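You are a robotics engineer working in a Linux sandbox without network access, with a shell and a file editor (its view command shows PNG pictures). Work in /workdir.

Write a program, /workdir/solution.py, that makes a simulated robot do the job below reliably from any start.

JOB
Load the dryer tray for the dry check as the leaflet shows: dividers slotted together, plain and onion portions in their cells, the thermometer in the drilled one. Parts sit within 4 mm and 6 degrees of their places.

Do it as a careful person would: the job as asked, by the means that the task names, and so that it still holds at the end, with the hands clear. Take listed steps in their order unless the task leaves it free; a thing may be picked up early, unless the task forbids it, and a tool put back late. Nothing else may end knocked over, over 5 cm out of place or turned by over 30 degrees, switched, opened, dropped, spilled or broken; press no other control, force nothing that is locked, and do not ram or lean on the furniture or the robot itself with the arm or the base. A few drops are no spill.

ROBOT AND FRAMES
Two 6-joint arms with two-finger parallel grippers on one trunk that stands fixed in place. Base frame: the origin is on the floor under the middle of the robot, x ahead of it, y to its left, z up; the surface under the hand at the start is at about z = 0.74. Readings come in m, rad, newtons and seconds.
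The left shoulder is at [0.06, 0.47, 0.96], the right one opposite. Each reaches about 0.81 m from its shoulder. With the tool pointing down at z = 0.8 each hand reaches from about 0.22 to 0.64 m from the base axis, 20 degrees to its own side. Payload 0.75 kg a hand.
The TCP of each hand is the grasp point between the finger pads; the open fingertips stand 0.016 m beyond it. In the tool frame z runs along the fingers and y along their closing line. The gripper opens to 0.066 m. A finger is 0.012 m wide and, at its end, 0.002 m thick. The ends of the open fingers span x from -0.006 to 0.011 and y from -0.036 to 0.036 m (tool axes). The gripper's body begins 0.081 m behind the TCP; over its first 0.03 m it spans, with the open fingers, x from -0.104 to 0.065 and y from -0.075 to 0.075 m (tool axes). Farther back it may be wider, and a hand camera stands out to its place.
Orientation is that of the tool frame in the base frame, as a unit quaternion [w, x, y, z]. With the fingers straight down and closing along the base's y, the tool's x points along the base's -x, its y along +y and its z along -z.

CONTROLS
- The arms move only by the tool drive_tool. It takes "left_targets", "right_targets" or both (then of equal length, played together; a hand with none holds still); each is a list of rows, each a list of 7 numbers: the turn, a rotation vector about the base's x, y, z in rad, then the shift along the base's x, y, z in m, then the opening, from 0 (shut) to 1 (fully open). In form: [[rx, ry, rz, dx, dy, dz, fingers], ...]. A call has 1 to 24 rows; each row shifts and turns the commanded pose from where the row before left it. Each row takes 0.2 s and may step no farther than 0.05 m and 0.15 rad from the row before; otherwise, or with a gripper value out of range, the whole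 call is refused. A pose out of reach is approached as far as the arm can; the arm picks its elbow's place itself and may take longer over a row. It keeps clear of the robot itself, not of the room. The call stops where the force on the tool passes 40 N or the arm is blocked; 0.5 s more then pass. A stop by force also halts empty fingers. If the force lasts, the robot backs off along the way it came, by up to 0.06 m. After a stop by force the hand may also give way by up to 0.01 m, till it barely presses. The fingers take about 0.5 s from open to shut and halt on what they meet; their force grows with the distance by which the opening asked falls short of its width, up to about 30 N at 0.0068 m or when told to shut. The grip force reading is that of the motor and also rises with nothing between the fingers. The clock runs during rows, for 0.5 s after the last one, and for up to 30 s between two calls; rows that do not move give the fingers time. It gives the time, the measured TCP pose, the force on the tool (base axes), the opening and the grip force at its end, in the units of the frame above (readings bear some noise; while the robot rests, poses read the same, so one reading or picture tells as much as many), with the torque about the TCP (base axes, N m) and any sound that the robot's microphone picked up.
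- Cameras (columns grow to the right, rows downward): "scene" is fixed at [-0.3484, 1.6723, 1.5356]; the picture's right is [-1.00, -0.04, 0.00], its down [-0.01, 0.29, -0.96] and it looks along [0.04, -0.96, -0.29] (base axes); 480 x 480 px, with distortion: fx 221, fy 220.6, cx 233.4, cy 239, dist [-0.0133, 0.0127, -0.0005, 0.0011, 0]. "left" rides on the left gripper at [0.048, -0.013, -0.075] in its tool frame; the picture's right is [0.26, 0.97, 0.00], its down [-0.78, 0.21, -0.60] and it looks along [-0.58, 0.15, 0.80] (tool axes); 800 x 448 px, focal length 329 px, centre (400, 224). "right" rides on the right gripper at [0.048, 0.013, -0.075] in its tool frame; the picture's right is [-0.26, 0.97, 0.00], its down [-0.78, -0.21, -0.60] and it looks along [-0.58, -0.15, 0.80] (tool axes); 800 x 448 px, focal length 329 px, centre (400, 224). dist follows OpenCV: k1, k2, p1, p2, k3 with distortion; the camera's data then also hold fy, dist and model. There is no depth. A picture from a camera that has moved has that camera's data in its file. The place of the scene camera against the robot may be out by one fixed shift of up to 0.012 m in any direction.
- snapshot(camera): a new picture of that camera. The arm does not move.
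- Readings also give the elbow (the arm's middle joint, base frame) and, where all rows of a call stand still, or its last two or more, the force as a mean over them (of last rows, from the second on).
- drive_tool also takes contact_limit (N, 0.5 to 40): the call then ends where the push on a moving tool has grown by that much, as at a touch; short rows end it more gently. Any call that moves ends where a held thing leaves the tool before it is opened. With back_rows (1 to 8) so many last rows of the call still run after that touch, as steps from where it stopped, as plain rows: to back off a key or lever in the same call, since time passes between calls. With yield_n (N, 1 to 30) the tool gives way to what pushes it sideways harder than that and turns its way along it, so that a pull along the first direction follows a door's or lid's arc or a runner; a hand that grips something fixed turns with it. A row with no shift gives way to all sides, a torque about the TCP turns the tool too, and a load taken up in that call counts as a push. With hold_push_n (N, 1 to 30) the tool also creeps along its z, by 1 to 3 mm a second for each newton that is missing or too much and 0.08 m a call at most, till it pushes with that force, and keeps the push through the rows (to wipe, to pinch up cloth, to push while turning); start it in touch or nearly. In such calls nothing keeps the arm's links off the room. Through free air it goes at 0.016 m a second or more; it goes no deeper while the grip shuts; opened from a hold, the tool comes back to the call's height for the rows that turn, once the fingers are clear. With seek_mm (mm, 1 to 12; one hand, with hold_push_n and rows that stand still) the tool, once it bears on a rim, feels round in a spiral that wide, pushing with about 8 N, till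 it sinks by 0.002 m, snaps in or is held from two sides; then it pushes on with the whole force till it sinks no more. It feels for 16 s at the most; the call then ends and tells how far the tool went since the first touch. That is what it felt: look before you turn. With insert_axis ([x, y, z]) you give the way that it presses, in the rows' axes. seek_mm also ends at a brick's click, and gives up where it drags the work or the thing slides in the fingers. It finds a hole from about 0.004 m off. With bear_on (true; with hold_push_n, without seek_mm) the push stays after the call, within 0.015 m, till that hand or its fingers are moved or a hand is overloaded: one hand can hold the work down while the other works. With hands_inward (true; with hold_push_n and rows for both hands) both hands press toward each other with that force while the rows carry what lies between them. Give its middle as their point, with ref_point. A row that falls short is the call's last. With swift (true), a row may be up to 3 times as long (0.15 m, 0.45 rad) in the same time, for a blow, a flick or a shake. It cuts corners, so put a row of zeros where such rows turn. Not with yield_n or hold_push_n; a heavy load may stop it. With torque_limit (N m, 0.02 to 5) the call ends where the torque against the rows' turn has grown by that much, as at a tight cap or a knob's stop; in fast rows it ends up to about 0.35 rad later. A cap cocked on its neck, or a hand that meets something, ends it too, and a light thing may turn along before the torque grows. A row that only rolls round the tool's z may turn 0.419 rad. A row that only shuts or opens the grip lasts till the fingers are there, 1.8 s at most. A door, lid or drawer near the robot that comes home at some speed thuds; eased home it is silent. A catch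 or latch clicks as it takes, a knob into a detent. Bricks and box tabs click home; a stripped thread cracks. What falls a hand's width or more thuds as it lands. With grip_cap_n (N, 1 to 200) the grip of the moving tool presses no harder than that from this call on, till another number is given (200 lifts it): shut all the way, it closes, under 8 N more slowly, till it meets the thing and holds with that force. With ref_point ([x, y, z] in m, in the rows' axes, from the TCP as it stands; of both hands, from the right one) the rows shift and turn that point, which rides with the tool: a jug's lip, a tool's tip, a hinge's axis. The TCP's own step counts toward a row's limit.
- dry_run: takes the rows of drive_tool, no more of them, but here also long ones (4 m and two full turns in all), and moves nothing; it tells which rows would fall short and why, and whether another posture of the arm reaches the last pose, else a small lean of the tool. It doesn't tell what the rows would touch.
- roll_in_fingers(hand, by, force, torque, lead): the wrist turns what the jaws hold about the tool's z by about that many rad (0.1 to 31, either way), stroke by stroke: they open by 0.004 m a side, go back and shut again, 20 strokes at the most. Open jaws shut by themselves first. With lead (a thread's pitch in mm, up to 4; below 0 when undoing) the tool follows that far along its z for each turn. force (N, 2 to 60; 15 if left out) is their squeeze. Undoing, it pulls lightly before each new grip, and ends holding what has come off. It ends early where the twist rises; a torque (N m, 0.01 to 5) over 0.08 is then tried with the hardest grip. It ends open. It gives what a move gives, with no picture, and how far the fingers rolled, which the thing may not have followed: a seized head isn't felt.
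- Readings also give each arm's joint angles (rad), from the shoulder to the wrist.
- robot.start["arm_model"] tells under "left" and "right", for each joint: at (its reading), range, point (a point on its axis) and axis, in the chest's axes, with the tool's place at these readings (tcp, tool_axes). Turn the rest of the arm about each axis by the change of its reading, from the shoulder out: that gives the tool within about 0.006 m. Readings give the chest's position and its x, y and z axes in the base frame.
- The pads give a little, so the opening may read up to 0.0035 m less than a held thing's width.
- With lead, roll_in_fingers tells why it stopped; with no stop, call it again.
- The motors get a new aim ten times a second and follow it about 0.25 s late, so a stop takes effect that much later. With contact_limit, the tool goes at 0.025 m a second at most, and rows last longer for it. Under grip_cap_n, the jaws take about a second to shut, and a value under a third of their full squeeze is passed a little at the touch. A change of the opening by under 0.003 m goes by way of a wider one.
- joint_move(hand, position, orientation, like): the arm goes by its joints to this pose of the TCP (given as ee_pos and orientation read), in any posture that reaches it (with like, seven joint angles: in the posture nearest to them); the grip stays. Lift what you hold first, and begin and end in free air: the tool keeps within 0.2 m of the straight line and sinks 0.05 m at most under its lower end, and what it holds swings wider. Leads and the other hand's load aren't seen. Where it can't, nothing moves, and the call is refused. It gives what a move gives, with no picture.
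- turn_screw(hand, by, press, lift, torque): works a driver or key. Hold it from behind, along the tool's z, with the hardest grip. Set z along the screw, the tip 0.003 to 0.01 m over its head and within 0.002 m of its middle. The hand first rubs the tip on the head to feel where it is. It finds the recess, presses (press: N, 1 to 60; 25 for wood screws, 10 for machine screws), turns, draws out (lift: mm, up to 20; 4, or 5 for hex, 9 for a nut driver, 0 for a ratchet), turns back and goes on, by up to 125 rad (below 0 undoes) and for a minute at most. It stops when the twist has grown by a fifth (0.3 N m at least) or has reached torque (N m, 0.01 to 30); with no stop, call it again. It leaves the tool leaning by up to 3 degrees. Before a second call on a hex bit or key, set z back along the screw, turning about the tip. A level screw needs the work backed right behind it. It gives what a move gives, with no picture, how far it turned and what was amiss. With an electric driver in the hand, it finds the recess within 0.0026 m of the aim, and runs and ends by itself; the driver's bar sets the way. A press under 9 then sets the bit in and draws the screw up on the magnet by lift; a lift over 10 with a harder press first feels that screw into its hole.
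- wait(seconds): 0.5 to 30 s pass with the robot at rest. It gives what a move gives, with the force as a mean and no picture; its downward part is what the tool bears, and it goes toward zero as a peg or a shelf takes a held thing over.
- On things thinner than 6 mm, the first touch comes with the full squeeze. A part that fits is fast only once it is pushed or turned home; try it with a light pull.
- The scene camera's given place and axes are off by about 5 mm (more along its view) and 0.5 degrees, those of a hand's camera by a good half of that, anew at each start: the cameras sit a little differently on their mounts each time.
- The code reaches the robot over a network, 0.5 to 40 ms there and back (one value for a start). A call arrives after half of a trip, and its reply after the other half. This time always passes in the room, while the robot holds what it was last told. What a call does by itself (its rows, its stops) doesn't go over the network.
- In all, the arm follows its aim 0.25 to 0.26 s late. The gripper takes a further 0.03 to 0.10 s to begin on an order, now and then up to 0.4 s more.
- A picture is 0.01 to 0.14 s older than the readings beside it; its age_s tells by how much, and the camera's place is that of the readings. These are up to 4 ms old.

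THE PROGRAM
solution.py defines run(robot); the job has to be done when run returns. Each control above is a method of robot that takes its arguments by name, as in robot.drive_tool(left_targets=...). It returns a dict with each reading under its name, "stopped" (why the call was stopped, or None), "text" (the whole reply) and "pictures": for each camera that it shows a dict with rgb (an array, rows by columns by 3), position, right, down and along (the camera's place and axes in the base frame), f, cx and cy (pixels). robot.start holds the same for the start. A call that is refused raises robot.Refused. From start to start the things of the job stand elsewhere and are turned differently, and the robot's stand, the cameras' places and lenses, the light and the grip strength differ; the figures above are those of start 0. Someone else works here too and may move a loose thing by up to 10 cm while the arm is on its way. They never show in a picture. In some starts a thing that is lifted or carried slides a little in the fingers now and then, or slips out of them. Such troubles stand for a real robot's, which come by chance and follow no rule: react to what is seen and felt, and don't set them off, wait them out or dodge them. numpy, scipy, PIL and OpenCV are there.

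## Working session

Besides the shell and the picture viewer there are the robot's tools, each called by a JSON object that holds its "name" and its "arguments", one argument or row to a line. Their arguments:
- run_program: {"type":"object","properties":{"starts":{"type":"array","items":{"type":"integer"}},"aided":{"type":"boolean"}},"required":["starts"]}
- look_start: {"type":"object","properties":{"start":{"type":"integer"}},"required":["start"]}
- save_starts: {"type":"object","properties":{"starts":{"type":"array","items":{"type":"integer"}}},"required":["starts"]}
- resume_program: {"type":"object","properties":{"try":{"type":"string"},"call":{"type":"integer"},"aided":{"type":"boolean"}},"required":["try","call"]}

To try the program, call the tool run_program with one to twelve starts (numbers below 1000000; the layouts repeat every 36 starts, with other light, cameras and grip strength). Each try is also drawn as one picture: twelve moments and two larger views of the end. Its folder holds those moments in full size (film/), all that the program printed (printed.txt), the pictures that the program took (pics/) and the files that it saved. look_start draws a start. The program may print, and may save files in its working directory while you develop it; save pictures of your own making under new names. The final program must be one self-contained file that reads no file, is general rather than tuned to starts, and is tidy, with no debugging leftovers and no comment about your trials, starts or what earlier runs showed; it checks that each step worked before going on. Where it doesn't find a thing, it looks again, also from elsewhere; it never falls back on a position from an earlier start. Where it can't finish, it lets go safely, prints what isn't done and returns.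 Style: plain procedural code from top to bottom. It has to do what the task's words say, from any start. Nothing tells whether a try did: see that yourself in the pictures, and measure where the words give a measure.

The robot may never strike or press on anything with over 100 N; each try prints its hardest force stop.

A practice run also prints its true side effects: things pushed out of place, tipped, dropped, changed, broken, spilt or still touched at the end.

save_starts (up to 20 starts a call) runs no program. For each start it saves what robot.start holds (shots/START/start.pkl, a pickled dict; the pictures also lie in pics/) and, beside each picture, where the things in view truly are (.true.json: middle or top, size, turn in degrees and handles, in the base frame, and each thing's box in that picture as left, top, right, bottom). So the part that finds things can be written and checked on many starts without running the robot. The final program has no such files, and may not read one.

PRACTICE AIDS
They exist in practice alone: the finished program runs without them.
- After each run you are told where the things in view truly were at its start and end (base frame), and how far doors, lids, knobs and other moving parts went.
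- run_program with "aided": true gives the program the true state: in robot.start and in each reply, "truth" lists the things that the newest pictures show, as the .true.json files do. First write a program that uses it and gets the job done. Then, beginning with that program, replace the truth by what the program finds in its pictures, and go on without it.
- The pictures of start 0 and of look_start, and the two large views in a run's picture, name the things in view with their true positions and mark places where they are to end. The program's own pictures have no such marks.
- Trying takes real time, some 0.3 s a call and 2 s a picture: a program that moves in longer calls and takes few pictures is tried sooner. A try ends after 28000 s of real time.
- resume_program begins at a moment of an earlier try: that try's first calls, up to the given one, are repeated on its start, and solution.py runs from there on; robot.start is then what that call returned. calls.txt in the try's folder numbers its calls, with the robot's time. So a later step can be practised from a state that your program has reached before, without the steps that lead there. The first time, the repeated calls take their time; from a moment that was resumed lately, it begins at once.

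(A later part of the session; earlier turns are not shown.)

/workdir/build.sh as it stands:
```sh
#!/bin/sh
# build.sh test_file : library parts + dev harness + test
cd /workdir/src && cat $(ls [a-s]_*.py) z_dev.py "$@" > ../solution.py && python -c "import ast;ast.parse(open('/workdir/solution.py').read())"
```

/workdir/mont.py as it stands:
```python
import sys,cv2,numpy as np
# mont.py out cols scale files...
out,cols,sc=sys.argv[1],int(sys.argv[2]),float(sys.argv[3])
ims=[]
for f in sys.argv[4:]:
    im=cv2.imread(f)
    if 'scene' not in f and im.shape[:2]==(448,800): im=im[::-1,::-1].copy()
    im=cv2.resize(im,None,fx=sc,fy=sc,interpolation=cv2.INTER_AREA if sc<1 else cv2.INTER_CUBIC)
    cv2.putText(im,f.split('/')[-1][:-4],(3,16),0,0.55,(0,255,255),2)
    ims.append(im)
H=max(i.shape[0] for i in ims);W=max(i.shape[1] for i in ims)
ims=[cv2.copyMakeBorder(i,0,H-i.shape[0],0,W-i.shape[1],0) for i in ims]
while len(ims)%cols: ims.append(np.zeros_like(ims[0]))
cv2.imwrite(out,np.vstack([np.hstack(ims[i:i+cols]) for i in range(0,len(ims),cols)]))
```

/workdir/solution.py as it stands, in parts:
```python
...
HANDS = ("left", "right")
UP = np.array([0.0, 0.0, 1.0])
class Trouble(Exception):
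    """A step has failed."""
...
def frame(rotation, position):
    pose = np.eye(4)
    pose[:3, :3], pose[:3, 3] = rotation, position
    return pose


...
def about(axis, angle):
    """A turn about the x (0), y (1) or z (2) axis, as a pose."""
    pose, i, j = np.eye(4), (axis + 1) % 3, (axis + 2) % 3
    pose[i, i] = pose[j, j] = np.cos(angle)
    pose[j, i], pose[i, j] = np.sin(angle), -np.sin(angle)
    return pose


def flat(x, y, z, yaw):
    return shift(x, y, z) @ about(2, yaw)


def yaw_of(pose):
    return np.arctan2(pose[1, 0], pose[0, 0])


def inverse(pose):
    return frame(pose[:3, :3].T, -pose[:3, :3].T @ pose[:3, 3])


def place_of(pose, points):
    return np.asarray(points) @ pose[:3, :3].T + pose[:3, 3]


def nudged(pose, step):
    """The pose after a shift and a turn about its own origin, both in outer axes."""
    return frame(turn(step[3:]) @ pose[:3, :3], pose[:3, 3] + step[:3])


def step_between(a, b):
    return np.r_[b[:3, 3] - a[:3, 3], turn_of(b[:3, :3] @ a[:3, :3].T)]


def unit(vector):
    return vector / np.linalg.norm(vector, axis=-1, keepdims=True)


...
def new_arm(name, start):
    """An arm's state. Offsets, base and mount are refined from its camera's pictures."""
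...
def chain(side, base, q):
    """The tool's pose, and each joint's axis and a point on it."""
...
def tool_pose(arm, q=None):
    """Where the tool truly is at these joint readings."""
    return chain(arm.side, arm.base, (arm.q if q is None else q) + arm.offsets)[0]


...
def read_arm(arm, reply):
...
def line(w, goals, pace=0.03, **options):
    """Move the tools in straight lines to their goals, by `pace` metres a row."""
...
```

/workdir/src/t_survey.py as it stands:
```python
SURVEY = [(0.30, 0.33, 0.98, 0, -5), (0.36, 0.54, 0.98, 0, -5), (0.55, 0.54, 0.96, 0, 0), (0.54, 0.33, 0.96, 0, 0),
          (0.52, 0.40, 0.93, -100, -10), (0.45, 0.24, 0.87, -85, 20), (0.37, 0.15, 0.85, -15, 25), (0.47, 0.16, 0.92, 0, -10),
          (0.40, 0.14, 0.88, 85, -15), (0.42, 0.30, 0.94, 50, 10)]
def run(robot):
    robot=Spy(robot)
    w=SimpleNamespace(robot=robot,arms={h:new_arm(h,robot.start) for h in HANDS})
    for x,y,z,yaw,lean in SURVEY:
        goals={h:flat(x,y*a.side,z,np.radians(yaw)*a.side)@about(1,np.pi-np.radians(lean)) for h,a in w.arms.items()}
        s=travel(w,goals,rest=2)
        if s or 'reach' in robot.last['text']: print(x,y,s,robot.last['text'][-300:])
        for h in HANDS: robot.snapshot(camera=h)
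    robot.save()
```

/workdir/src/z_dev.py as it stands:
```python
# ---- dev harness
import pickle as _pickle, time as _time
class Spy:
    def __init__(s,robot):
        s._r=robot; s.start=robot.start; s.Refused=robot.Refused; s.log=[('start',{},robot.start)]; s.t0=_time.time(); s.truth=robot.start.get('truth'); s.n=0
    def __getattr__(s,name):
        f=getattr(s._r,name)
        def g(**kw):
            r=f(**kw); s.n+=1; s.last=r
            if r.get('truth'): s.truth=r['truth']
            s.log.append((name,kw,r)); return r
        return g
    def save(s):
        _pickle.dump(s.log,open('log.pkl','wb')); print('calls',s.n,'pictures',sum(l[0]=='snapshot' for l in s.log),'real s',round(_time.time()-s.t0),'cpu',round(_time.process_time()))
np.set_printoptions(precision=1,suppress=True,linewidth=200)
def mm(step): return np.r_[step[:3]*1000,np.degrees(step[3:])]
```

{"name": "run_program", "arguments": {
  "starts": [0,14,15,17,22,30]
}}

```text
start 0: the program ran to its end; ended at 31 s after 30 calls; force stops 0; side effects: none; picture: runs/010_start0/film.png
truly, at the start (base frame, m): dryer tray middle [0.579, -0.03, 0.758], turned -90.0 degrees; long divider middle [0.431, -0.03, 0.756], turned -90.0 degrees; cross divider middle [0.348, 0.085, 0.756], turned -90.0 degrees; cross divider middle [0.348, -0.145, 0.756], turned -90.0 degrees; cross divider middle [0.388, 0.085, 0.756], turned -90.0 degrees; cross divider middle [0.388, -0.145, 0.756], turned -90.0 degrees; plain beef portion middle [0.431, 0.34, 0.759], turned 91.0 degrees; plain beef portion middle [0.417, 0.454, 0.756], turned 38.0 degrees; plain beef portion middle [0.539, 0.327, 0.759], turned -87.0 degrees; plain beef portion middle [0.582, 0.453, 0.756], turned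 -125.0 degrees; onion beef portion middle [0.386, -0.345, 0.759], turned 3.0 degrees; onion beef portion middle [0.351, -0.501, 0.756], turned -161.0 degrees; onion beef portion middle [0.506, -0.345, 0.759], turned -5.0 degrees; onion beef portion middle [0.508, -0.525, 0.751], turned -159.0 degrees; onion beef portion middle [0.626, -0.345, 0.759], turned 3.0 degrees; drilled onion portion middle [0.643, -0.489, 0.758], turned -15.0 degrees
truly, at the end (base frame, m): dryer tray middle [0.579, -0.03, 0.758], turned -90.0 degrees; long divider middle [0.431, -0.03, 0.756], turned -90.0 degrees; cross divider middle [0.348, 0.085, 0.756], turned -90.0 degrees; cross divider middle [0.388, 0.085, 0.756], turned -90.0 degrees; cross divider middle [0.388, -0.145, 0.756], turned -90.0 degrees; plain beef portion middle [0.431, 0.34, 0.759], turned 91.0 degrees; plain beef portion middle [0.417, 0.454, 0.756], turned 38.0 degrees; plain beef portion middle [0.539, 0.327, 0.759], turned -87.0 degrees; plain beef portion middle [0.582, 0.453, 0.756], turned -125.0 degrees; onion beef portion middle [0.386, -0.345, 0.759], turned 3.0 degrees; onion beef portion middle [0.351, -0.501, 0.756], turned -161.0 degrees; onion beef portion middle [0.506, -0.345, 0.759], turned -5.0 degrees; onion beef portion middle [0.508, -0.525, 0.751], turned -159.0 degrees; onion beef portion middle [0.626, -0.345, 0.759], turned 3.0 degrees; drilled onion portion middle [0.643, -0.489, 0.758], turned -15.0 degrees; thermometer stand middle [0.636, 0.33, 0.758], turned -90.0 degrees
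calls 30 pictures 20 real s 34 cpu 1

start 14: the program ran to its end; ended at 32 s after 30 calls; force stops 0; side effects: none; picture: runs/010_start14/film.png
truly, at the start (base frame, m): dryer tray middle [0.629, 0.12, 0.758], turned -90.0 degrees; long divider middle [0.481, 0.12, 0.756], turned -90.0 degrees; cross divider middle [0.355, 0.142, 0.748], turned -90.0 degrees; cross divider middle [0.398, 0.005, 0.756], turned -90.0 degrees; cross divider middle [0.438, 0.235, 0.756], turned -90.0 degrees; cross divider middle [0.438, 0.005, 0.756], turned -90.0 degrees; plain beef portion middle [0.456, 0.436, 0.759], turned 3.0 degrees; plain beef portion middle [0.409, 0.572, 0.759], turned -94.0 degrees; plain beef portion middle [0.581, 0.435, 0.759], turned -2.0 degrees; plain beef portion middle [0.595, 0.539, 0.759], turned 57.0 degrees; onion beef portion middle [0.436, -0.195, 0.759], turned 3.0 degrees; onion beef portion middle [0.425, -0.319, 0.759], turned 10.0 degrees; onion beef portion middle [0.556, -0.195, 0.759], turned -5.0 degrees; onion beef portion middle [0.628, -0.415, 0.751], turned 4.0 degrees; onion beef portion middle [0.676, -0.195, 0.759], turned 3.0 degrees; drilled onion portion middle [0.689, -0.308, 0.759], turned 134.0 degrees
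truly, at the end (base frame, m): dryer tray middle [0.629, 0.12, 0.758], turned -90.0 degrees; long divider middle [0.481, 0.12, 0.756], turned -90.0 degrees; cross divider middle [0.355, 0.142, 0.748], turned -90.0 degrees; cross divider middle [0.398, 0.005, 0.756], turned -90.0 degrees; cross divider middle [0.438, 0.235, 0.756], turned -90.0 degrees; cross divider middle [0.438, 0.005, 0.756], turned -90.0 degrees; plain beef portion middle [0.456, 0.436, 0.759], turned 3.0 degrees; plain beef portion middle [0.409, 0.572, 0.759], turned -94.0 degrees; plain beef portion middle [0.581, 0.435, 0.759], turned -2.0 degrees; plain beef portion middle [0.595, 0.539, 0.759], turned 57.0 degrees; onion beef portion middle [0.436, -0.195, 0.759], turned 3.0 degrees; onion beef portion middle [0.425, -0.319, 0.759], turned 10.0 degrees; onion beef portion middle [0.556, -0.195, 0.759], turned -5.0 degrees; onion beef portion middle [0.628, -0.415, 0.751], turned 4.0 degrees; onion beef portion middle [0.676, -0.195, 0.759], turned 3.0 degrees; drilled onion portion middle [0.689, -0.308, 0.759], turned 134.0 degrees
calls 30 pictures 20 real s 58 cpu 2

start 15: the program ran to its end; ended at 32 s after 30 calls; force stops 0; side effects: none; picture: runs/010_start15/film.png
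truly, at the start (base frame, m): dryer tray middle [0.628, 0.07, 0.758], turned -90.0 degrees; long divider middle [0.48, 0.07, 0.756], turned -90.0 degrees; cross divider middle [0.397, 0.185, 0.756], turned -90.0 degrees; cross divider middle [0.398, -0.045, 0.756], turned -90.0 degrees; cross divider middle [0.437, 0.185, 0.756], turned -90.0 degrees; cross divider middle [0.438, -0.045, 0.756], turned -90.0 degrees; plain beef portion middle [0.5, 0.432, 0.759], turned 97.0 degrees; plain beef portion middle [0.505, 0.593, 0.751], turned 135.0 degrees; plain beef portion middle [0.594, 0.401, 0.759], turned 177.0 degrees; plain beef portion middle [0.775, 0.469, 0.755], turned -54.0 degrees; onion beef portion middle [0.436, -0.245, 0.759], turned 3.0 degrees; onion beef portion middle [0.485, -0.445, 0.751], turned 30.0 degrees; onion beef portion middle [0.556, -0.245, 0.759], turned -5.0 degrees; onion beef portion middle [0.556, -0.335, 0.759], turned 2.0 degrees; onion beef portion middle [0.695, -0.337, 0.759], turned -88.0 degrees; drilled onion portion middle [0.618, -0.448, 0.751], turned -24.0 degrees
truly, at the end (base frame, m): dryer tray middle [0.628, 0.07, 0.758], turned -90.0 degrees; long divider middle [0.48, 0.07, 0.756], turned -90.0 degrees; cross divider middle [0.397, 0.185, 0.756], turned -90.0 degrees; cross divider middle [0.398, -0.045, 0.756], turned -90.0 degrees; cross divider middle [0.437, 0.185, 0.756], turned -90.0 degrees; cross divider middle [0.438, -0.045, 0.756], turned -90.0 degrees; plain beef portion middle [0.5, 0.432, 0.759], turned 97.0 degrees; plain beef portion middle [0.505, 0.593, 0.751], turned 135.0 degrees; plain beef portion middle [0.594, 0.401, 0.759], turned 177.0 degrees; plain beef portion middle [0.775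, 0.469, 0.755], turned -54.0 degrees; onion beef portion middle [0.436, -0.245, 0.759], turned 3.0 degrees; onion beef portion middle [0.485, -0.445, 0.751], turned 30.0 degrees; onion beef portion middle [0.556, -0.245, 0.759], turned -5.0 degrees; onion beef portion middle [0.556, -0.335, 0.759], turned 2.0 degrees; onion beef portion middle [0.695, -0.337, 0.759], turned -88.0 degrees; drilled onion portion middle [0.618, -0.448, 0.751], turned -24.0 degrees
calls 30 pictures 20 real s 35 cpu 1

start 17: the program ran to its end; ended at 31 s after 30 calls; force stops 0; side effects: none; picture: runs/010_start17/film.png
truly, at the start (base frame, m): dryer tray middle [0.528, 0.027, 0.758], turned -90.0 degrees; long divider middle [0.38, 0.027, 0.756], turned -90.0 degrees; cross divider middle [0.298, 0.143, 0.756], turned -90.0 degrees; cross divider middle [0.297, -0.087, 0.756], turned -90.0 degrees; cross divider middle [0.338, 0.142, 0.756], turned -90.0 degrees; cross divider middle [0.337, -0.088, 0.756], turned -90.0 degrees; plain beef portion middle [0.462, 0.41, 0.759], turned -74.0 degrees; plain beef portion middle [0.357, 0.432, 0.759], turned -3.0 degrees; plain beef portion middle [0.672, 0.38, 0.756], turned -6.0 degrees; plain beef portion middle [0.444, 0.544, 0.751], turned -35.0 degrees; onion beef portion middle [0.334, -0.288, 0.759], turned 3.0 degrees; onion beef portion middle [0.548, -0.492, 0.751], turned 63.0 degrees; onion beef portion middle [0.454, -0.288, 0.759], turned -5.0 degrees; onion beef portion middle [0.541, -0.374, 0.759], turned -9.0 degrees; onion beef portion middle [0.39, -0.378, 0.759], turned -20.0 degrees; drilled onion portion middle [0.399, -0.482, 0.751], turned -175.0 degrees
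truly, at the end (base frame, m): dryer tray middle [0.528, 0.027, 0.758], turned -90.0 degrees; long divider middle [0.38, 0.027, 0.756], turned -90.0 degrees; cross divider middle [0.297, -0.087, 0.756], turned -90.0 degrees; cross divider middle [0.337, -0.088, 0.756], turned -90.0 degrees; plain beef portion middle [0.462, 0.41, 0.759], turned -74.0 degrees; plain beef portion middle [0.357, 0.432, 0.759], turned -3.0 degrees; plain beef portion middle [0.672, 0.38, 0.756], turned -6.0 degrees; plain beef portion middle [0.444, 0.544, 0.751], turned -35.0 degrees; onion beef portion middle [0.334, -0.288, 0.759], turned 3.0 degrees; onion beef portion middle [0.548, -0.492, 0.751], turned 63.0 degrees; onion beef portion middle [0.454, -0.288, 0.759], turned -5.0 degrees; onion beef portion middle [0.541, -0.374, 0.759], turned -9.0 degrees; onion beef portion middle [0.39, -0.378, 0.759], turned -20.0 degrees; drilled onion portion middle [0.399, -0.482, 0.751], turned -175.0 degrees; thermometer stand middle [0.587, 0.386, 0.758], turned -90.0 degrees; green board middle [0.453, 0.027, 0.744], turned -90.0 degrees
calls 30 pictures 20 real s 54 cpu 2

start 22: the program ran to its end; ended at 32 s after 30 calls; force stops 0; side effects: none; picture: runs/010_start22/film.png
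truly, at the start (base frame, m): dryer tray middle [0.529, 0.07, 0.758], turned -90.0 degrees; long divider middle [0.38, 0.07, 0.756], turned -90.0 degrees; cross divider middle [0.282, 0.168, 0.756], turned 83.0 degrees; cross divider middle [0.337, 0.185, 0.756], turned -90.0 degrees; cross divider middle [0.337, -0.045, 0.756], turned -90.0 degrees; plain beef portion middle [0.355, 0.385, 0.759], turned 4.0 degrees; plain beef portion middle [0.412, 0.519, 0.759], turned 48.0 degrees; plain beef portion middle [0.48, 0.385, 0.759], turned -2.0 degrees; plain beef portion middle [0.673, 0.413, 0.756], turned 10.0 degrees; onion beef portion middle [0.348, -0.271, 0.759], turned -88.0 degrees; onion beef portion middle [0.36, -0.418, 0.755], turned -75.0 degrees; onion beef portion middle [0.456, -0.245, 0.759], turned -5.0 degrees; onion beef portion middle [0.463, -0.395, 0.757], turned -137.0 degrees; onion beef portion middle [0.576, -0.245, 0.759], turned 3.0 degrees; drilled onion portion middle [0.576, -0.335, 0.759], turned -2.0 degrees; button thermometer middle [0.58, 0.386, 0.763], turned -14.0 degrees
truly, at the end (base frame, m): dryer tray middle [0.529, 0.07, 0.758], turned -90.0 degrees; long divider middle [0.38, 0.07, 0.756], turned -90.0 degrees; cross divider middle [0.337, 0.185, 0.756], turned -90.0 degrees; cross divider middle [0.337, -0.045, 0.756], turned -90.0 degrees; plain beef portion middle [0.355, 0.385, 0.759], turned 4.0 degrees; plain beef portion middle [0.412, 0.519, 0.759], turned 48.0 degrees; plain beef portion middle [0.48, 0.385, 0.759], turned -2.0 degrees; plain beef portion middle [0.673, 0.413, 0.756], turned 10.0 degrees; onion beef portion middle [0.348, -0.271, 0.759], turned -88.0 degrees; onion beef portion middle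 [0.36, -0.418, 0.755], turned -75.0 degrees; onion beef portion middle [0.456, -0.245, 0.759], turned -5.0 degrees; onion beef portion middle [0.463, -0.395, 0.757], turned -137.0 degrees; onion beef portion middle [0.576, -0.245, 0.759], turned 3.0 degrees; drilled onion portion middle [0.576, -0.335, 0.759], turned -2.0 degrees; button thermometer middle [0.58, 0.386, 0.763], turned -14.0 degrees; thermometer stand middle [0.586, 0.43, 0.758], turned -90.0 degrees
calls 30 pictures 20 real s 58 cpu 2

start 30: the program ran to its end; ended at 31 s after 30 calls; force stops 0; side effects: none; picture: runs/010_start30/film.png
truly, at the start (base frame, m): dryer tray middle [0.529, 0.02, 0.758], turned -90.0 degrees; long divider middle [0.381, 0.02, 0.756], turned -90.0 degrees; cross divider middle [0.298, 0.135, 0.756], turned -90.0 degrees; cross divider middle [0.338, 0.135, 0.756], turned -90.0 degrees; cross divider middle [0.336, -0.084, 0.756], turned -89.0 degrees; plain beef portion middle [0.306, 0.332, 0.759], turned -174.0 degrees; plain beef portion middle [0.313, 0.476, 0.758], turned -11.0 degrees; plain beef portion middle [0.481, 0.335, 0.759], turned -2.0 degrees; plain beef portion middle [0.45, 0.444, 0.759], turned 159.0 degrees; onion beef portion middle [0.381, -0.495, 0.751], turned 90.0 degrees; onion beef portion middle [0.336, -0.385, 0.759], turned -4.0 degrees; onion beef portion middle [0.456, -0.295, 0.759], turned -5.0 degrees; onion beef portion middle [0.456, -0.385, 0.759], turned 2.0 degrees; onion beef portion middle [0.576, -0.295, 0.759], turned 3.0 degrees; drilled onion portion middle [0.579, -0.415, 0.759], turned 131.0 degrees; button thermometer middle [0.674, 0.321, 0.749], turned 78.0 degrees
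truly, at the end (base frame, m): dryer tray middle [0.529, 0.02, 0.758], turned -90.0 degrees; long divider middle [0.381, 0.02, 0.756], turned -90.0 degrees; cross divider middle [0.338, 0.135, 0.756], turned -90.0 degrees; cross divider middle [0.336, -0.084, 0.756], turned -89.0 degrees; plain beef portion middle [0.306, 0.332, 0.759], turned -174.0 degrees; plain beef portion middle [0.313, 0.476, 0.758], turned -11.0 degrees; plain beef portion middle [0.481, 0.335, 0.759], turned -2.0 degrees; plain beef portion middle [0.45, 0.444, 0.759], turned 159.0 degrees; onion beef portion middle [0.381, -0.495, 0.751], turned 90.0 degrees; onion beef portion middle [0.336, -0.385, 0.759], turned -4.0 degrees; onion beef portion middle [0.456, -0.295, 0.759], turned -5.0 degrees; onion beef portion middle [0.456, -0.385, 0.759], turned 2.0 degrees; onion beef portion middle [0.576, -0.295, 0.759], turned 3.0 degrees; drilled onion portion middle [0.579, -0.415, 0.759], turned 131.0 degrees; thermometer stand middle [0.586, 0.38, 0.758], turned -90.0 degrees; green board middle [0.453, 0.02, 0.744], turned -90.0 degrees
calls 30 pictures 20 real s 62 cpu 2
```

```bash
cd /workdir; ls runs; python mont.py v/m.png 4 0.5 runs/01*_start15/pics/0[0-9][0-9]_left.png; python mont.py v/m2.png 4 0.5 runs/01*_start14/pics/0[0-9][0-9]_right.png
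```

```text
002_start1
004_start0
005_start5
006_start3
007_start3
008_start5
009_start5
010_start0
010_start14
010_start15
010_start17
010_start22
010_start30
```

View /workdir/v/m.png

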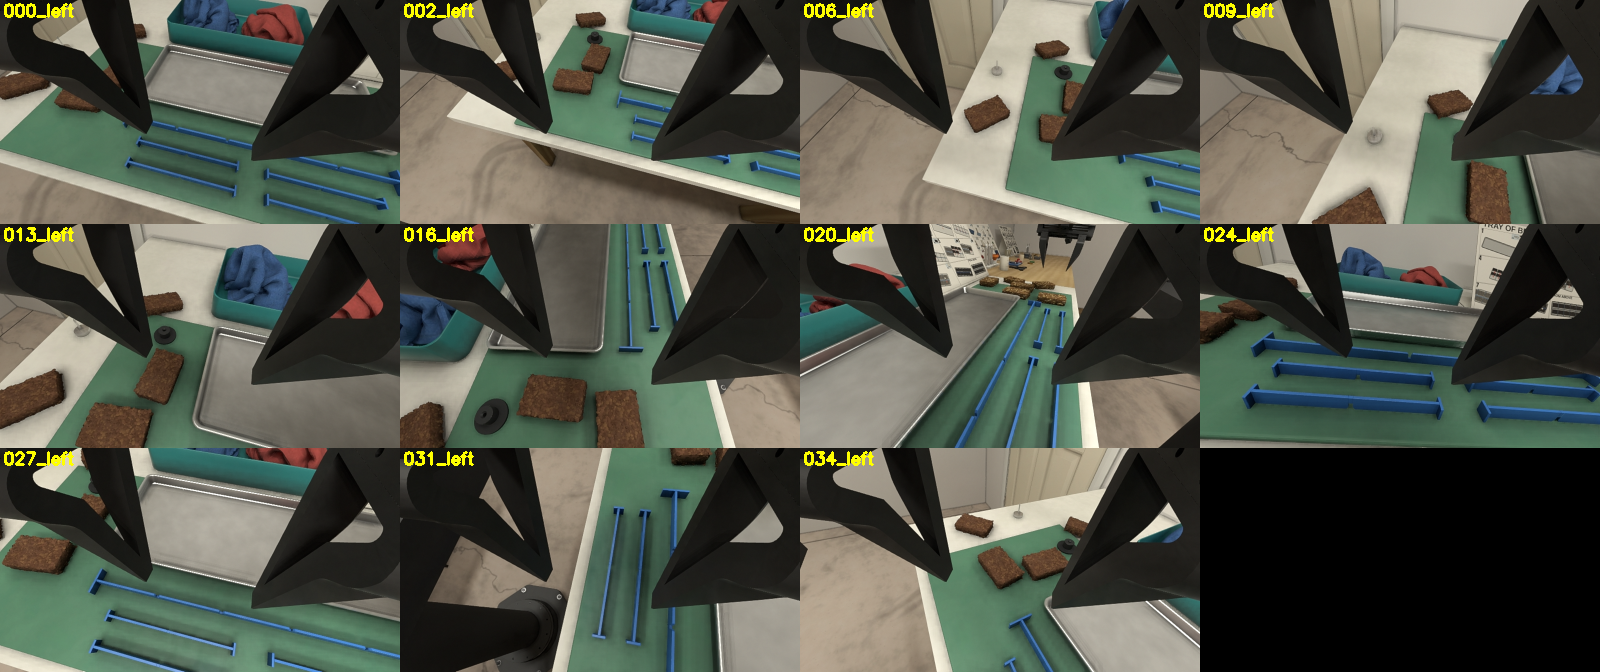

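```bash
cd /workdir/src && cat > c_things.py <<'EOF'
# ------------------------------------------------------------------ the things

TABLE_TOP, BOARD_TOP = 0.740, 0.748
TRAY_FLOOR = BOARD_TOP + 0.002


def block(length, width, height, x=0.0, z=0.0):
    """A box as its lowest and highest corner."""
    half = np.array([length, width, height]) / 2
    return np.array([[x, 0, z] - half, [x, 0, z] + half])


def divider_blocks(length, foot):
    return [block(length - 0.006, 0.003, 0.016)] + [block(0.003, foot, 0.016, end * (length - 0.003) / 2)
                                                    for end in (-1, 1)]


def kind(size, blocks, colour, ground=None, rough=0.0002, spacing=0.008):
    """Size and outline of a kind of thing, its colour, the colour behind its edges and their roughness."""
    return SimpleNamespace(size=np.array(size), blocks=blocks, colour=colour, ground=ground, rough=rough,
                           spacing=spacing)


KINDS = {
    "board": kind((0.9, 0.375, 0.008), [block(0.9, 0.375, 0.008)], "green", "grey", 0.0005),
    "tray": kind((0.52, 0.204, 0.021), [block(0.519, 0.203, 0.003, z=0.008)], "grey", "green", 0.0005),
    "long": kind((0.498, 0.04, 0.016), divider_blocks(0.498, 0.04), "blue", spacing=0.004),
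    "cross": kind((0.183, 0.016, 0.016), divider_blocks(0.183, 0.016), "blue", spacing=0.003),
    "portion": kind((0.09, 0.058, 0.022), [block(0.092, 0.06, 0.022, z=0.0005)], "brown", None, 0.0008, 0.003),
    "fingers": kind((0, 0, 0), [], "dark", None, 0.00005),
}
FINGER_EDGES = np.array([[[0.00884, -0.00069, 0.016], [0.01634, 0.01418, -0.02]],
                         [[0.00233, -0.00215, 0.016], [-0.01402, 0.00236, -0.03]]])
FINGER_HULLS = [[(0.0068, 0, 0.017), (0.0068, 0.002, 0.017), (-0.005, 0, 0.017), (0.021, 0.021, -0.038),
                 (0.018, 0, -0.038), (-0.02, 0.001, -0.06), (-0.02, 0.026, -0.06)],
                [(x, y, z) for x, z in ((0.015, -0.035), (0.027, -0.047), (0.03, -0.06), (0, -0.07))
                 for y in (0.001, 0.023)]]
CORNERS = np.array(list(itertools.product((-0.5, 0.5), repeat=3)))


def new_thing(name, pose, hand=None):
    """A thing's pose is in the base frame or, while a hand holds it, in that hand's tool frame."""
    return SimpleNamespace(name=name, kind=KINDS[name], pose=pose, hand=hand, seen=0.0)


def resting(w, name, x, y, yaw):
    """The pose of a thing that lies on the board, on the table or aslant across the board's edge."""
    size, board = KINDS[name].size, w.board.pose
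    beyond = np.abs(place_of(inverse(board), (x, y, 0))[:2]) - w.board.kind.size[:2] / 2
    axis = int(beyond.argmax())
    outward = board[:3, axis] * np.sign(board[:2, axis] @ ((x, y) - board[:2, 3]))
    extent = np.abs(outward @ about(2, yaw)[:3, :2]) @ size[:2] / 2
    if beyond[axis] <= 0:
        return flat(x, y, BOARD_TOP + size[2] / 2, yaw)
    if beyond[axis] >= extent:
        return flat(x, y, TABLE_TOP + size[2] / 2, yaw)
    slope = (BOARD_TOP - TABLE_TOP) / (beyond[axis] + extent)
    return nudged(flat(x, y, TABLE_TOP + slope * extent + size[2] / 2, yaw),
                  np.r_[0, 0, 0, np.cross(UP, outward) * min(slope, 0.25)])


EOF
cat > d_see.py <<'EOF'
# ------------------------------------------------------------------ pictures

def ramp(value, zero, one):
    return np.clip((value - zero) / (one - zero), 0, 1)


def white_balance(pictures):
    """Gains that give the green board its known colour."""
    pixels = np.vstack([rgb[::4, ::4].reshape(-1, 3) for rgb in pictures]) + 4.0
    tints = np.log(pixels[:, [0, 2]] / pixels[:, [1]])
    centre = np.array([-0.38, -0.16])
    for radius in (0.2, 0.15, 0.1, 0.1):
        board = (np.linalg.norm(tints - centre, axis=1) < radius) & (pixels[:, 1] > 50)
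        centre = np.median(tints[board], axis=0)
    red, blue = np.exp([-0.36, -0.12] - centre)
    return np.float32([red, 1, blue]) * np.float32(104 / np.median(pixels[board, 1]))


def colour_maps(rgb, gains):
    """How surely each pixel has each of the colours that matter here, from 0 to 255."""
    smooth = (cv2.GaussianBlur(np.float32(rgb), (0, 0), 0.7) + 4) * gains
    red, blue = np.log(smooth[..., 0] / smooth[..., 1]), np.log(smooth[..., 2] / smooth[..., 1])
    bright, plain = smooth.max(axis=2), ramp(np.hypot(red, blue), 0.22, 0.12)
    maps = {"blue": ramp(blue, 0.14, 0.32) * ramp(red, -0.05, -0.25),
            "green": ramp(red, -0.1, -0.24) * ramp(blue, 0.04, -0.04) * ramp(red, -0.85, -0.65) * ramp(bright, 18, 28),
            "brown": ramp(red, 0.0, 0.1) * ramp(red - blue, 0.22, 0.38),
            "grey": plain * ramp(bright, 55, 75),
            "dark": ramp(bright, 68, 52)}
    return {name: np.uint8(255 * value) for name, value in maps.items()}


def pixels_of(arm, camera, points):
    """Where points of the base frame lie in the picture, and their depths."""
    local = place_of(inverse(camera), points)
    return arm.centre + arm.focal * local[:, :2] / np.maximum(local[:, 2:], 1e-3), local[:, 2]


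def sample(image, pixels):
    grid = np.float32(pixels.reshape(len(pixels), -1, 2))
    values = cv2.remap(image, grid, None, cv2.INTER_LINEAR)
    return np.float32(values).reshape(pixels.shape[:-1] + image.shape[2:])


def look(w, hand):
    """Take a picture with a hand's camera, and note how the arms stood."""
    rgb = np.ascontiguousarray(w.robot.snapshot(camera=hand)["pictures"][hand]["rgb"])
    return SimpleNamespace(arm=w.arms[hand], rgb=rgb, colours=None, width=w.arms[hand].width,
                           q={name: arm.q for name, arm in w.arms.items()},
                           slack={name: np.zeros(6) for name in HANDS})


def colours_of(view):
    if view.colours is None:
        view.colours = colour_maps(view.rgb, view.arm.gains)
    return view.colours


def tool_in(view, arm):
    return nudged(tool_pose(arm, view.q[arm.name]), view.slack[arm.name])


def camera_in(view):
    return tool_in(view, view.arm) @ view.arm.mount


def pose_in(w, view, thing):
    return thing.pose if thing.hand is None else tool_in(view, w.arms[thing.hand]) @ thing.pose


def clear_of_fingers(view):
    """A mask of the pixels that the hand's own fingers leave free."""
    mask = np.full(view.rgb.shape[:2], 255, np.uint8)
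    for hull, side in itertools.product(FINGER_HULLS, (-1, 1)):
        points = (np.array(hull) + (0, view.width / 2, 0)) * (1, side, 1)
        pixels = np.int32(np.clip(pixels_of(view.arm, view.arm.mount, points)[0], -3000, 3000))
        cv2.fillConvexPoly(mask, cv2.convexHull(pixels), 0)
    return cv2.erode(mask, np.ones((9, 9), np.uint8), borderType=cv2.BORDER_CONSTANT, borderValue=0)


# ------------------------------------------------------------------ fitting outlines to pictures

def block_outline(corners, eye, spacing):
    """Points on a box's outline as seen from the eye, each with its outward and its lengthwise direction."""
    rows, facing = [np.zeros((0, 9))], np.array([eye < corners[0], eye > corners[1]])
    for along, a, b in itertools.product(range(3), (0, 1), (0, 1)):
        i, j = (along + 1) % 3, (along + 2) % 3
        if facing[a, i] != facing[b, j]:
            count = max(1, int((corners[1, along] - corners[0, along]) / spacing))
            edge = np.zeros((count, 9))
            edge[:, along] = np.linspace(*corners[:, along], 2 * count + 1)[1::2]
            edge[:, [i, j, 3 + i, 3 + j, 6 + along]] = corners[a, i], corners[b, j], 2 * a - 1, 2 * b - 1, 1
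            rows.append(edge)
    return np.vstack(rows)


def finger_outline(width):
    rows = []
    for side, (edge, front) in itertools.product((-1, 1), zip(FINGER_EDGES, (1, -1))):
        tip, root = (edge + (0, width / 2, 0)) * (1, side, 1)
        rows += [np.r_[tip + part * (root - tip), front, 0, 0, unit(root - tip)] for part in np.linspace(0.2, 1, 25)]
    return np.array(rows)


def hidden_by(thing, pose, eye, points):
    """Which sight lines, from the eye through the points, meet the thing before or at those points."""
    start = place_of(inverse(pose), eye)
    rays = place_of(inverse(pose), points) - start
    hidden = np.zeros(len(points), bool)
    for corners in thing.kind.blocks:
        cuts = (corners[:, None] - start) / np.where(np.abs(rays) < 1e-9, 1e-9, rays)
        enter, leave = cuts.min(axis=0).max(axis=1), cuts.max(axis=0).min(axis=1)
        same_colour = thing.kind.colour in ("blue", "brown")
        hidden |= (enter < leave) & (leave > 0) & ((enter < 1) | same_colour)
    return hidden


def find_edges(view, inside, outside, pixels, normals, reach):
    """Search across the expected outline for the change of colour. Returns its offsets and how clear it is."""
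    steps = np.arange(-reach - 4, reach + 5)
    across = pixels[:, None] + steps[:, None] * normals[:, None]
    within, without = sample(inside, across), sample(outside, across)
    at = np.arange(4, len(steps) - 4)
    clarity = np.minimum((within[:, at - 1] + within[:, at - 2]) / 2,
                         (without[:, at + 2] + without[:, at + 3] + without[:, at + 4]) / 3) / 255
    clarity *= 1 - 0.4 * (steps[at] / reach) ** 2
    offsets = np.float64(steps[at][clarity.argmax(axis=1)])
    for _ in range(2):
        profile = sample(view.rgb, pixels[:, None] + (offsets[:, None] + np.linspace(-2.5, 2.5, 11))[..., None]
                         * normals[:, None])
        ground = profile[:, -2:].mean(axis=1, keepdims=True)
        contrast = profile[:, :2].mean(axis=1, keepdims=True) - ground
        share = ((profile - ground) * contrast).sum(axis=2) / ((contrast**2).sum(axis=2) + 1e-6)
        offsets += (np.clip(share, 0, 1).sum(axis=1) - 5.5) / 2
    return offsets, clarity.max(axis=1)


def measure(w, view, thing, free_pixels, doubt):
    """Compare a thing's expected outline with a picture, searching as far as `doubt` metres from it."""
    arm, camera, pose, shape = view.arm, camera_in(view), pose_in(w, view, thing), thing.kind
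    eye = camera[:3, 3]
    if thing.name == "fingers":
        outline = finger_outline(view.width)
    else:
        outline = np.vstack([block_outline(b, place_of(inverse(pose), eye), shape.spacing) for b in shape.blocks])
    points = place_of(pose, outline[:, :3])
    pixels, depths = pixels_of(arm, camera, points)
    planes = unit(np.cross(points - eye, outline[:, 6:] @ pose[:3, :3].T))
    planes *= np.sign((planes * (outline[:, 3:6] @ pose[:3, :3].T)).sum(axis=1))[:, None]
    keep = (depths > 0.03) & (depths < 0.6) & (np.abs(pixels - arm.centre) < arm.centre - 5).all(axis=1)
    if thing.name != "fingers" and keep.any():
        keep[keep] = sample(free_pixels, pixels[keep]) > 250
        beside = points + planes * 3 * depths[:, None] / arm.focal
        for other in w.things:
            if keep.any() and other.name != "board":
                keep[keep] = ~hidden_by(other, pose_in(w, view, other), eye, beside[keep])
    if keep.sum() < 3:
        return None
    points, pixels, depths, planes = points[keep], pixels[keep], depths[keep], planes[keep]
    slant = planes @ camera[:3, :2]
    scale = depths * np.linalg.norm(slant, axis=1) / arm.focal
    colours = colours_of(view)
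    outside = colours[shape.ground] if shape.ground else 255 - colours[shape.colour]
    reach = int(np.clip(doubt / np.median(scale), 3, 45))
    offsets, clarity = find_edges(view, colours[shape.colour], outside, pixels, unit(slant), reach)
    good = clarity > 0.4
    return SimpleNamespace(view=view, thing=thing, expected=len(good), gaps=(offsets * scale)[good],
                           slopes=np.c_[planes, np.cross(points, planes)][good], pixels=pixels[good],
                           noise=np.hypot(np.hypot(0.4 * scale[good], shape.rough), (reach - 3) * scale[good] / 5),
                           normals=unit(slant)[good], scale=scale[good])


def twists(pose, axes=None):
    """Shifts and turns about a pose's origin, along the given axes, as twists about the base's origin."""
    axes = np.eye(3) if axes is None else axes
    return np.block([[axes, np.cross(pose[:3, 3], axes.T).T], [np.zeros((3, 3)), axes]])


def arm_twists(view, arm):
    """How the tool moves with the arm's joint offsets and with its base."""
    _, axes, points = chain(arm.side, arm.base, view.q[arm.name] + arm.offsets)
    return np.hstack([np.c_[np.cross(points, axes), axes].T, twists(arm.base)])


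ARM_DOUBT = np.r_[0.02, 0.02, 0.02, 0.05, 0.02, 0.03, [0.003] * 3, [0.012] * 3, [0.0025] * 3, [0.003] * 3]
VIEW_DOUBT = np.array([0.0005] * 3 + [0.0018] * 3)


def gap_slopes(w, found, columns, size):
    """How a measured outline moves against its camera with each unknown."""
    view, thing, result = found.view, found.thing, np.zeros((6, size))
    for hand, sign in ((view.arm.name, -1), (thing.hand, 1)):
        if hand is not None:
            result[:, columns[id(view), hand]] += sign * twists(tool_in(view, w.arms[hand]))
            if hand in columns:
                result[:, columns[hand][:12]] += sign * arm_twists(view, w.arms[hand])
    if view.arm.name in columns:
        result[:, columns[view.arm.name][12:]] -= twists(camera_in(view), tool_in(view, view.arm)[:3, :3])
    if id(thing) in columns:
        axes = None if thing.hand is None else tool_in(view, w.arms[thing.hand])[:3, :3]
        result[:, columns[id(thing)]] += twists(pose_in(w, view, thing), axes)
    return result


def fit(w, views, loose, fixed=(), doubts=(0.008, 0.005, 0.003, 0.001, 0.001), calibrate=False):
    """Move the loose things, given as (thing, doubt of its pose), till their outlines match the pictures.

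    Each picture's camera pose gives a little, held by the fixed things; with `calibrate`, so do the arms'
    offsets, bases and camera mounts. Each thing's `seen` becomes the share of its outline that matches.
    """
    starts = [thing.pose for thing, _ in loose]
    things = [thing for thing, _ in loose] + list(fixed)
    arms = list(w.arms.values()) if calibrate else []
    slacks = list(itertools.product(views, HANDS))
    priors = ([(id(thing), doubt) for thing, doubt in loose] + [(arm.name, ARM_DOUBT) for arm in arms]
              + [((id(view), hand), VIEW_DOUBT) for view, hand in slacks])
    ends = np.cumsum([len(doubt) for _, doubt in priors])
    columns = {key: np.arange(end - len(doubt), end) for (key, doubt), end in zip(priors, ends)}
    stiffness = 1 / np.concatenate([doubt for _, doubt in priors]) ** 2
    for doubt in doubts:
        masks = [clear_of_fingers(view) for view in views]
        measured = [measure(w, view, thing, mask, doubt) for view, mask in zip(views, masks) for thing in things
                    if thing.name != "fingers" or thing.hand == view.arm.name]
        measured = [found for found in measured if found is not None]
        slopes = [gap_slopes(w, found, columns, ends[-1]) for found in measured]
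        strain = np.concatenate([step_between(start, thing.pose) for start, (thing, _) in zip(starts, loose)]
                                + [np.r_[arm.offsets, step_between(arm.given_base, arm.base),
                                         step_between(arm.given_mount, arm.mount)] for arm in arms]
                                + [view.slack[hand] for view, hand in slacks])
        change = np.zeros(ends[-1])
        for _ in range(4):
            information, pull = np.diag(stiffness), -stiffness * strain
            for found, slope in zip(measured, slopes):
                misses = (found.gaps - found.slopes @ (slope @ change)) / found.noise
                weights = 1 / (1 + (misses / 2) ** 2) ** 2 / found.noise**2 / max(3, len(misses) / 12)
                information += slope.T @ ((found.slopes.T * weights) @ found.slopes) @ slope
                pull += slope.T @ (found.slopes.T @ (weights * found.gaps))
            change = np.linalg.solve(information, pull)
        for thing, _ in loose:
            thing.pose = nudged(thing.pose, change[columns[id(thing)]])
        for arm in arms:
            offsets, base, mount = change[columns[arm.name]].reshape(3, 6)
            arm.offsets, arm.base, arm.mount = arm.offsets + offsets, nudged(arm.base, base), nudged(arm.mount, mount)
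        for view, hand in slacks:
            view.slack[hand] = view.slack[hand] + change[columns[id(view), hand]]
    for thing in things:
        own = [found for found in measured if found.thing is thing]
        matches = sum((np.abs(found.gaps) < 2.5 * found.noise).sum() for found in own)
        thing.seen = matches / (5 + sum(found.expected for found in own))
    return measured


EOF
cat > e_find.py <<'EOF'
# ------------------------------------------------------------------ finding things

CELL = 0.002
WORK_AREA = np.array([[0.2, -0.72], [0.9, 0.72]])
LYING = np.array([0.02, 0.02, 1e-4, 1e-4, 1e-4, 0.2])
ASLANT = np.array([0.02, 0.02, 0.002, 0.05, 0.05, 0.2])


def plan_view(views, colour, height, area=WORK_AREA):
    """The pictures' map of one colour, laid on a level plane; rows run along y. Unseen cells are NaN."""
    xs, ys = np.meshgrid(*[np.arange(low, high, CELL) for low, high in area.T])
    points = np.c_[xs.ravel(), ys.ravel(), np.full(xs.size, height)]
    total, weights = np.zeros(xs.shape), np.zeros(xs.shape)
    for view in views:
        camera = camera_in(view)
        pixels, depths = pixels_of(view.arm, camera, points)
        pixels = np.where(depths[:, None] > 0.03, pixels, -9).reshape(*xs.shape, 2)
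        ranges = np.linalg.norm(points - camera[:3, 3], axis=1).reshape(xs.shape)
        weight = (sample(clear_of_fingers(view), pixels) > 250) * (camera[2, 3] - height) ** 2 / ranges**3
        total += weight * sample(colours_of(view)[colour], pixels) / 255
        weights += weight
    return np.float32(np.where(weights > 0.15, total / np.maximum(weights, 1e-9), np.nan))


def best_rectangle(plan, size, rim, area=WORK_AREA, yaws=np.radians(np.arange(0, 180, 3))):
    """The rectangle that is fullest of the colour while its rim is emptiest: score, x, y and yaw."""
    side, best = int(np.hypot(*plan.shape)), (-1.0, 0.0, 0.0, 0.0)
    inner = np.maximum(np.round(np.array(size) / CELL / 2).astype(int) * 2 - 1, 1)
    outer = inner + 2 * round(rim / CELL)
    filled, middle = np.nan_to_num(plan, nan=0.3), np.array(plan.shape[::-1]) / 2
    for yaw in yaws:
        axes = about(2, yaw)[:2, :2]
        warp = np.c_[axes, middle - axes @ (side / 2, side / 2)]
        turned = cv2.warpAffine(filled, warp, (side, side), flags=cv2.INTER_LINEAR | cv2.WARP_INVERSE_MAP)
        core, whole = (cv2.boxFilter(turned, -1, tuple(map(int, box)), normalize=False) for box in (inner, outer))
        _, score, _, spot = cv2.minMaxLoc(core / float(inner.prod()) - (whole - core) / float(outer.prod() - inner.prod()))
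        if score > best[0]:
            best = (score, *(area[0] + CELL * (warp @ (*spot, 1))), yaw)
    return best


def outline_cells(pose, size, area=WORK_AREA):
    return np.int32((place_of(pose, CORNERS[[0, 2, 6, 4]] * size)[:, :2] - area[0]) / CELL + 0.5)


def find_all(w, views, name, count):
    """Find up to `count` things of a kind that are not yet known."""
    shape = KINDS[name]
    plan = plan_view(views, shape.colour, BOARD_TOP + shape.size[2] - 0.004)
    size = shape.size[:2] if name == "portion" else (shape.size[0], 0.005)
    yaws = np.radians(np.arange(0, 180, {"long": 1, "cross": 2, "portion": 5}[name]))
    found, known = [], [thing for thing in w.things if thing.kind.colour == shape.colour and thing.hand is None]
    while len(found) < count:
        for thing in known + found:
            cv2.fillConvexPoly(plan, outline_cells(thing.pose, thing.kind.size + 0.008), 0)
        score, x, y, yaw = best_rectangle(plan, size, 0.014, yaws=yaws)
        if score < 0.35:
            break
        found.append(new_thing(name, resting(w, name, x, y, yaw)))
        found[-1].score = score
    return found


def find_board(views):
    green = cv2.morphologyEx(np.uint8(plan_view(views, "green", BOARD_TOP) > 0.5), cv2.MORPH_OPEN, np.ones((7, 7)))
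    _, labels, stats, _ = cv2.connectedComponentsWithStats(green)
    large = np.flatnonzero(stats[:, cv2.CC_STAT_AREA] > 0.01 / CELL**2)
    cells = np.argwhere(np.isin(labels, large[large > 0]))
    if not len(cells):
        raise Trouble("the board is not in view")
    middle, (length, width), angle = cv2.minAreaRect(np.float32(cells[:, ::-1]))
    yaw = np.radians(angle + 90 * (width > length))
    return new_thing("board", flat(*(WORK_AREA[0] + CELL * np.array(middle)), BOARD_TOP - 0.004, yaw))


def find_tray(w, views):
    plan = plan_view(views, "grey", BOARD_TOP + 0.015)
    plan *= cv2.fillConvexPoly(np.zeros_like(plan), outline_cells(w.board.pose, w.board.kind.size), 1)
    score, x, y, yaw = best_rectangle(plan, KINDS["tray"].size[:2], 0.02, yaws=np.radians(np.arange(60, 121, 2)))
    if score < 0.4:
        raise Trouble("the tray is not in view")
    return new_thing("tray", flat(x, y, BOARD_TOP + 0.0105, yaw - np.pi))


def calibrate(w, views):
    """Find the board, the tray and the dividers, and calibrate both arms against them."""
    for arm in w.arms.values():
        arm.gains = white_balance([view.rgb for view in views if view.arm is arm])
    fingers = [new_thing("fingers", np.eye(4), hand) for hand in HANDS]
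    fit(w, views, [], fingers, (0.005, 0.003, 0.001), calibrate=True)
    w.board = find_board(views)
    w.things = [w.board]
    fit(w, views, [(w.board, LYING)], fingers, (0.04, 0.03, 0.02, 0.01, 0.005), calibrate=True)
    w.tray = find_tray(w, views)
    w.things.append(w.tray)
    fit(w, views, [(thing, LYING) for thing in w.things], fingers, (0.015, 0.008, 0.004), calibrate=True)
    w.things += find_all(w, views, "long", 1)
    w.things += find_all(w, views, "cross", 4)
    w.things += find_all(w, views, "portion", 10)
    flat_things = [(thing, LYING) for thing in w.things if thing.name != "portion"]
    fit(w, views, flat_things, fingers, (0.006, 0.004, 0.002, 0.001, 0.001), calibrate=True)
    fit(w, views, [(thing, ASLANT) for thing in w.things if thing.name == "portion"],
        [thing for thing, _ in flat_things])
    return fingers


EOF
../build.sh t_survey.py; cd ..; cat > off.py <<'EOF'
import pickle,sys,glob,json,time,numpy as np,cv2
import solution as S
from types import SimpleNamespace as NS
def load(run,upto=None):
    L=pickle.load(open(glob.glob(f'runs/{run}*')[0]+'/log.pkl','rb'));st=L[0][2]
    w=NS(arms={h:S.new_arm(h,st) for h in S.HANDS},things=[]);views=[]
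    for i,(name,kw,r) in enumerate(L[1:upto]):
        if name=='snapshot':
            if kw['camera']=='scene': continue
            w.robot=NS(snapshot=lambda camera:r);views.append(S.look(w,kw['camera']));views[-1].call=i+1
        elif 'left_ee_pos' in r:
            for a in w.arms.values(): S.read_arm(a,r)
    return w,views,L
def truth(start):
    T={}
    for s in(start%36,start%36+36,start%36+72):
        for f in glob.glob(f'shots/{s}/pics/*.true.json'):
            j=json.load(open(f))
            for t in (j if isinstance(j,list) else j['things']): T[(t['name'],tuple(np.round(t['centre'],2)))]=t
    return list(T.values())
def draw(w,view,measured=(),things=None):
    im=np.ascontiguousarray(view.rgb[:,:,::-1]);m=S.clear_of_fingers(view)
    cv2.drawContours(im,cv2.findContours(m,cv2.RETR_LIST,cv2.CHAIN_APPROX_NONE)[0],-1,(255,0,255),1)
    for f in measured:
        if f.view is view:
            for a,n,d in zip(f.pixels,f.normals,f.gaps/f.scale):
                cv2.line(im,tuple(np.round(a*16).astype(int)),tuple(np.round((a+n*d*3)*16).astype(int)),(0,255,255),1,cv2.LINE_AA,4)
    return im[::-1,::-1]
def sheet(ims,cols,sc,out='v/m.png'):
    ims=[cv2.resize(np.ascontiguousarray(i),None,fx=sc,fy=sc,interpolation=cv2.INTER_AREA if sc<1 else cv2.INTER_CUBIC) for i in ims]
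    while len(ims)%cols: ims.append(np.zeros_like(ims[0]))
    cv2.imwrite(out,np.vstack([np.hstack(ims[i:i+cols]) for i in range(0,len(ims),cols)]))
def compare(w,T,verbose=True):
    out=[]
    for t in w.things:
        c=[x for x in T if t.name in x['name']]
        if not c: continue
        x=min(c,key=lambda x:np.linalg.norm(np.array(x['centre'])-t.pose[:3,3]))
        d=(t.pose[:3,3]-x['centre'])*1000;dy=(np.degrees(S.yaw_of(t.pose))-x['yaw']+90)%180-90
        out.append(np.r_[d,dy])
        if verbose: print(f"{x['name'][:14]:14}",d,round(dy,1),'tilt',round(np.degrees(np.arccos(min(1,t.pose[2,2])))),x['tilt'],'seen %.2f'%t.seen,'score %.2f'%getattr(t,'score',0))
    return np.array(out)
EOF
cat > o1.py <<'EOF'
from off import *
run=sys.argv[1];w,views,L=load(run);t=time.time()
fingers=S.calibrate(w,views);print('t',time.time()-t,[round(f.seen,2) for f in fingers])
compare(w,truth(int(run.split('start')[1])))
for a in w.arms.values(): print(a.offsets*1000,S.step_between(a.given_base,a.base)*1000,S.step_between(a.given_mount,a.mount)*1000)
print('slack',np.std([v.slack[v.arm.name] for v in views],0)*1000)
m=S.fit(w,views,[],w.things+fingers,(0.001,))
sheet([draw(w,v,m) for v in views[4:16]],3,0.66)
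EOF
python o1.py 010_start15
```

```text
t 23.36323881149292 [np.float64(0.96), np.float64(0.94)]
dryer tray     [ 5.2 -5.   0.9] -0.5 tilt 0 0 seen 0.62 score 0.00
long divider   [ 4.9 -4.   0. ] -0.4 tilt 0 0 seen 0.84 score 0.74
cross divider  [ 5.6 -3.9 -0. ] -0.4 tilt 0 0 seen 0.86 score 0.79
cross divider  [ 5.4 -3.7 -0. ] -0.4 tilt 0 0 seen 0.78 score 0.78
cross divider  [ 3.1 -3.9  0. ] -0.3 tilt 0 0 seen 0.83 score 0.70
cross divider  [ 3.  -3.9  0. ] -0.3 tilt 0 0 seen 0.76 score 0.68
plain beef por [ 8.8 -4.6 -2.7] -5.4 tilt 5 0 seen 0.53 score 0.81
onion beef por [ 5.7 -3.3 -2.8] -2.0 tilt 4 0 seen 0.58 score 0.80
drilled onion  [-1.  -6.8  0. ] -0.3 tilt 3 0 seen 0.43 score 0.78
onion beef por [ 4.1 -3.2 -2.3] -1.5 tilt 7 0 seen 0.55 score 0.77
plain beef por [ 4.8 -1.9 -1.6] -2.2 tilt 4 0 seen 0.56 score 0.76
onion beef por [-1.3 -0.8  0.3] -0.5 tilt 4 0 seen 0.51 score 0.75
onion beef por [-1.4 -3.8  2. ] 0.1 tilt 9 0 seen 0.60 score 0.73
plain beef por [ 5.2 -4.1 -0.6] -2.3 tilt 3 0 seen 0.57 score 0.71
onion beef por [ 5.  -3.  -1.3] -0.4 tilt 9 0 seen 0.68 score 0.71
plain beef por [12.6 -4.7 -2.9] 0.7 tilt 11 6 seen 0.74 score 0.69
[ -4.6 -10.3   8.8  39.9 -42.1 -40.7] [ 0.2 -1.1  1.8  0.1  4.9  1.6] [ 1.6  0.4 -0.6  1.3 -1.1 -0.4]
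[  6.1 -11.3  -1.3 -45.8  -1.5  12.3] [-0.1  1.2 -0.3 -9.2  8.3  2.2] [ 1.4 -3.9  0.2 -0.3 -1.5 -0.1]
slack [0.3 0.4 0.3 0.8 0.7 1. ]
```

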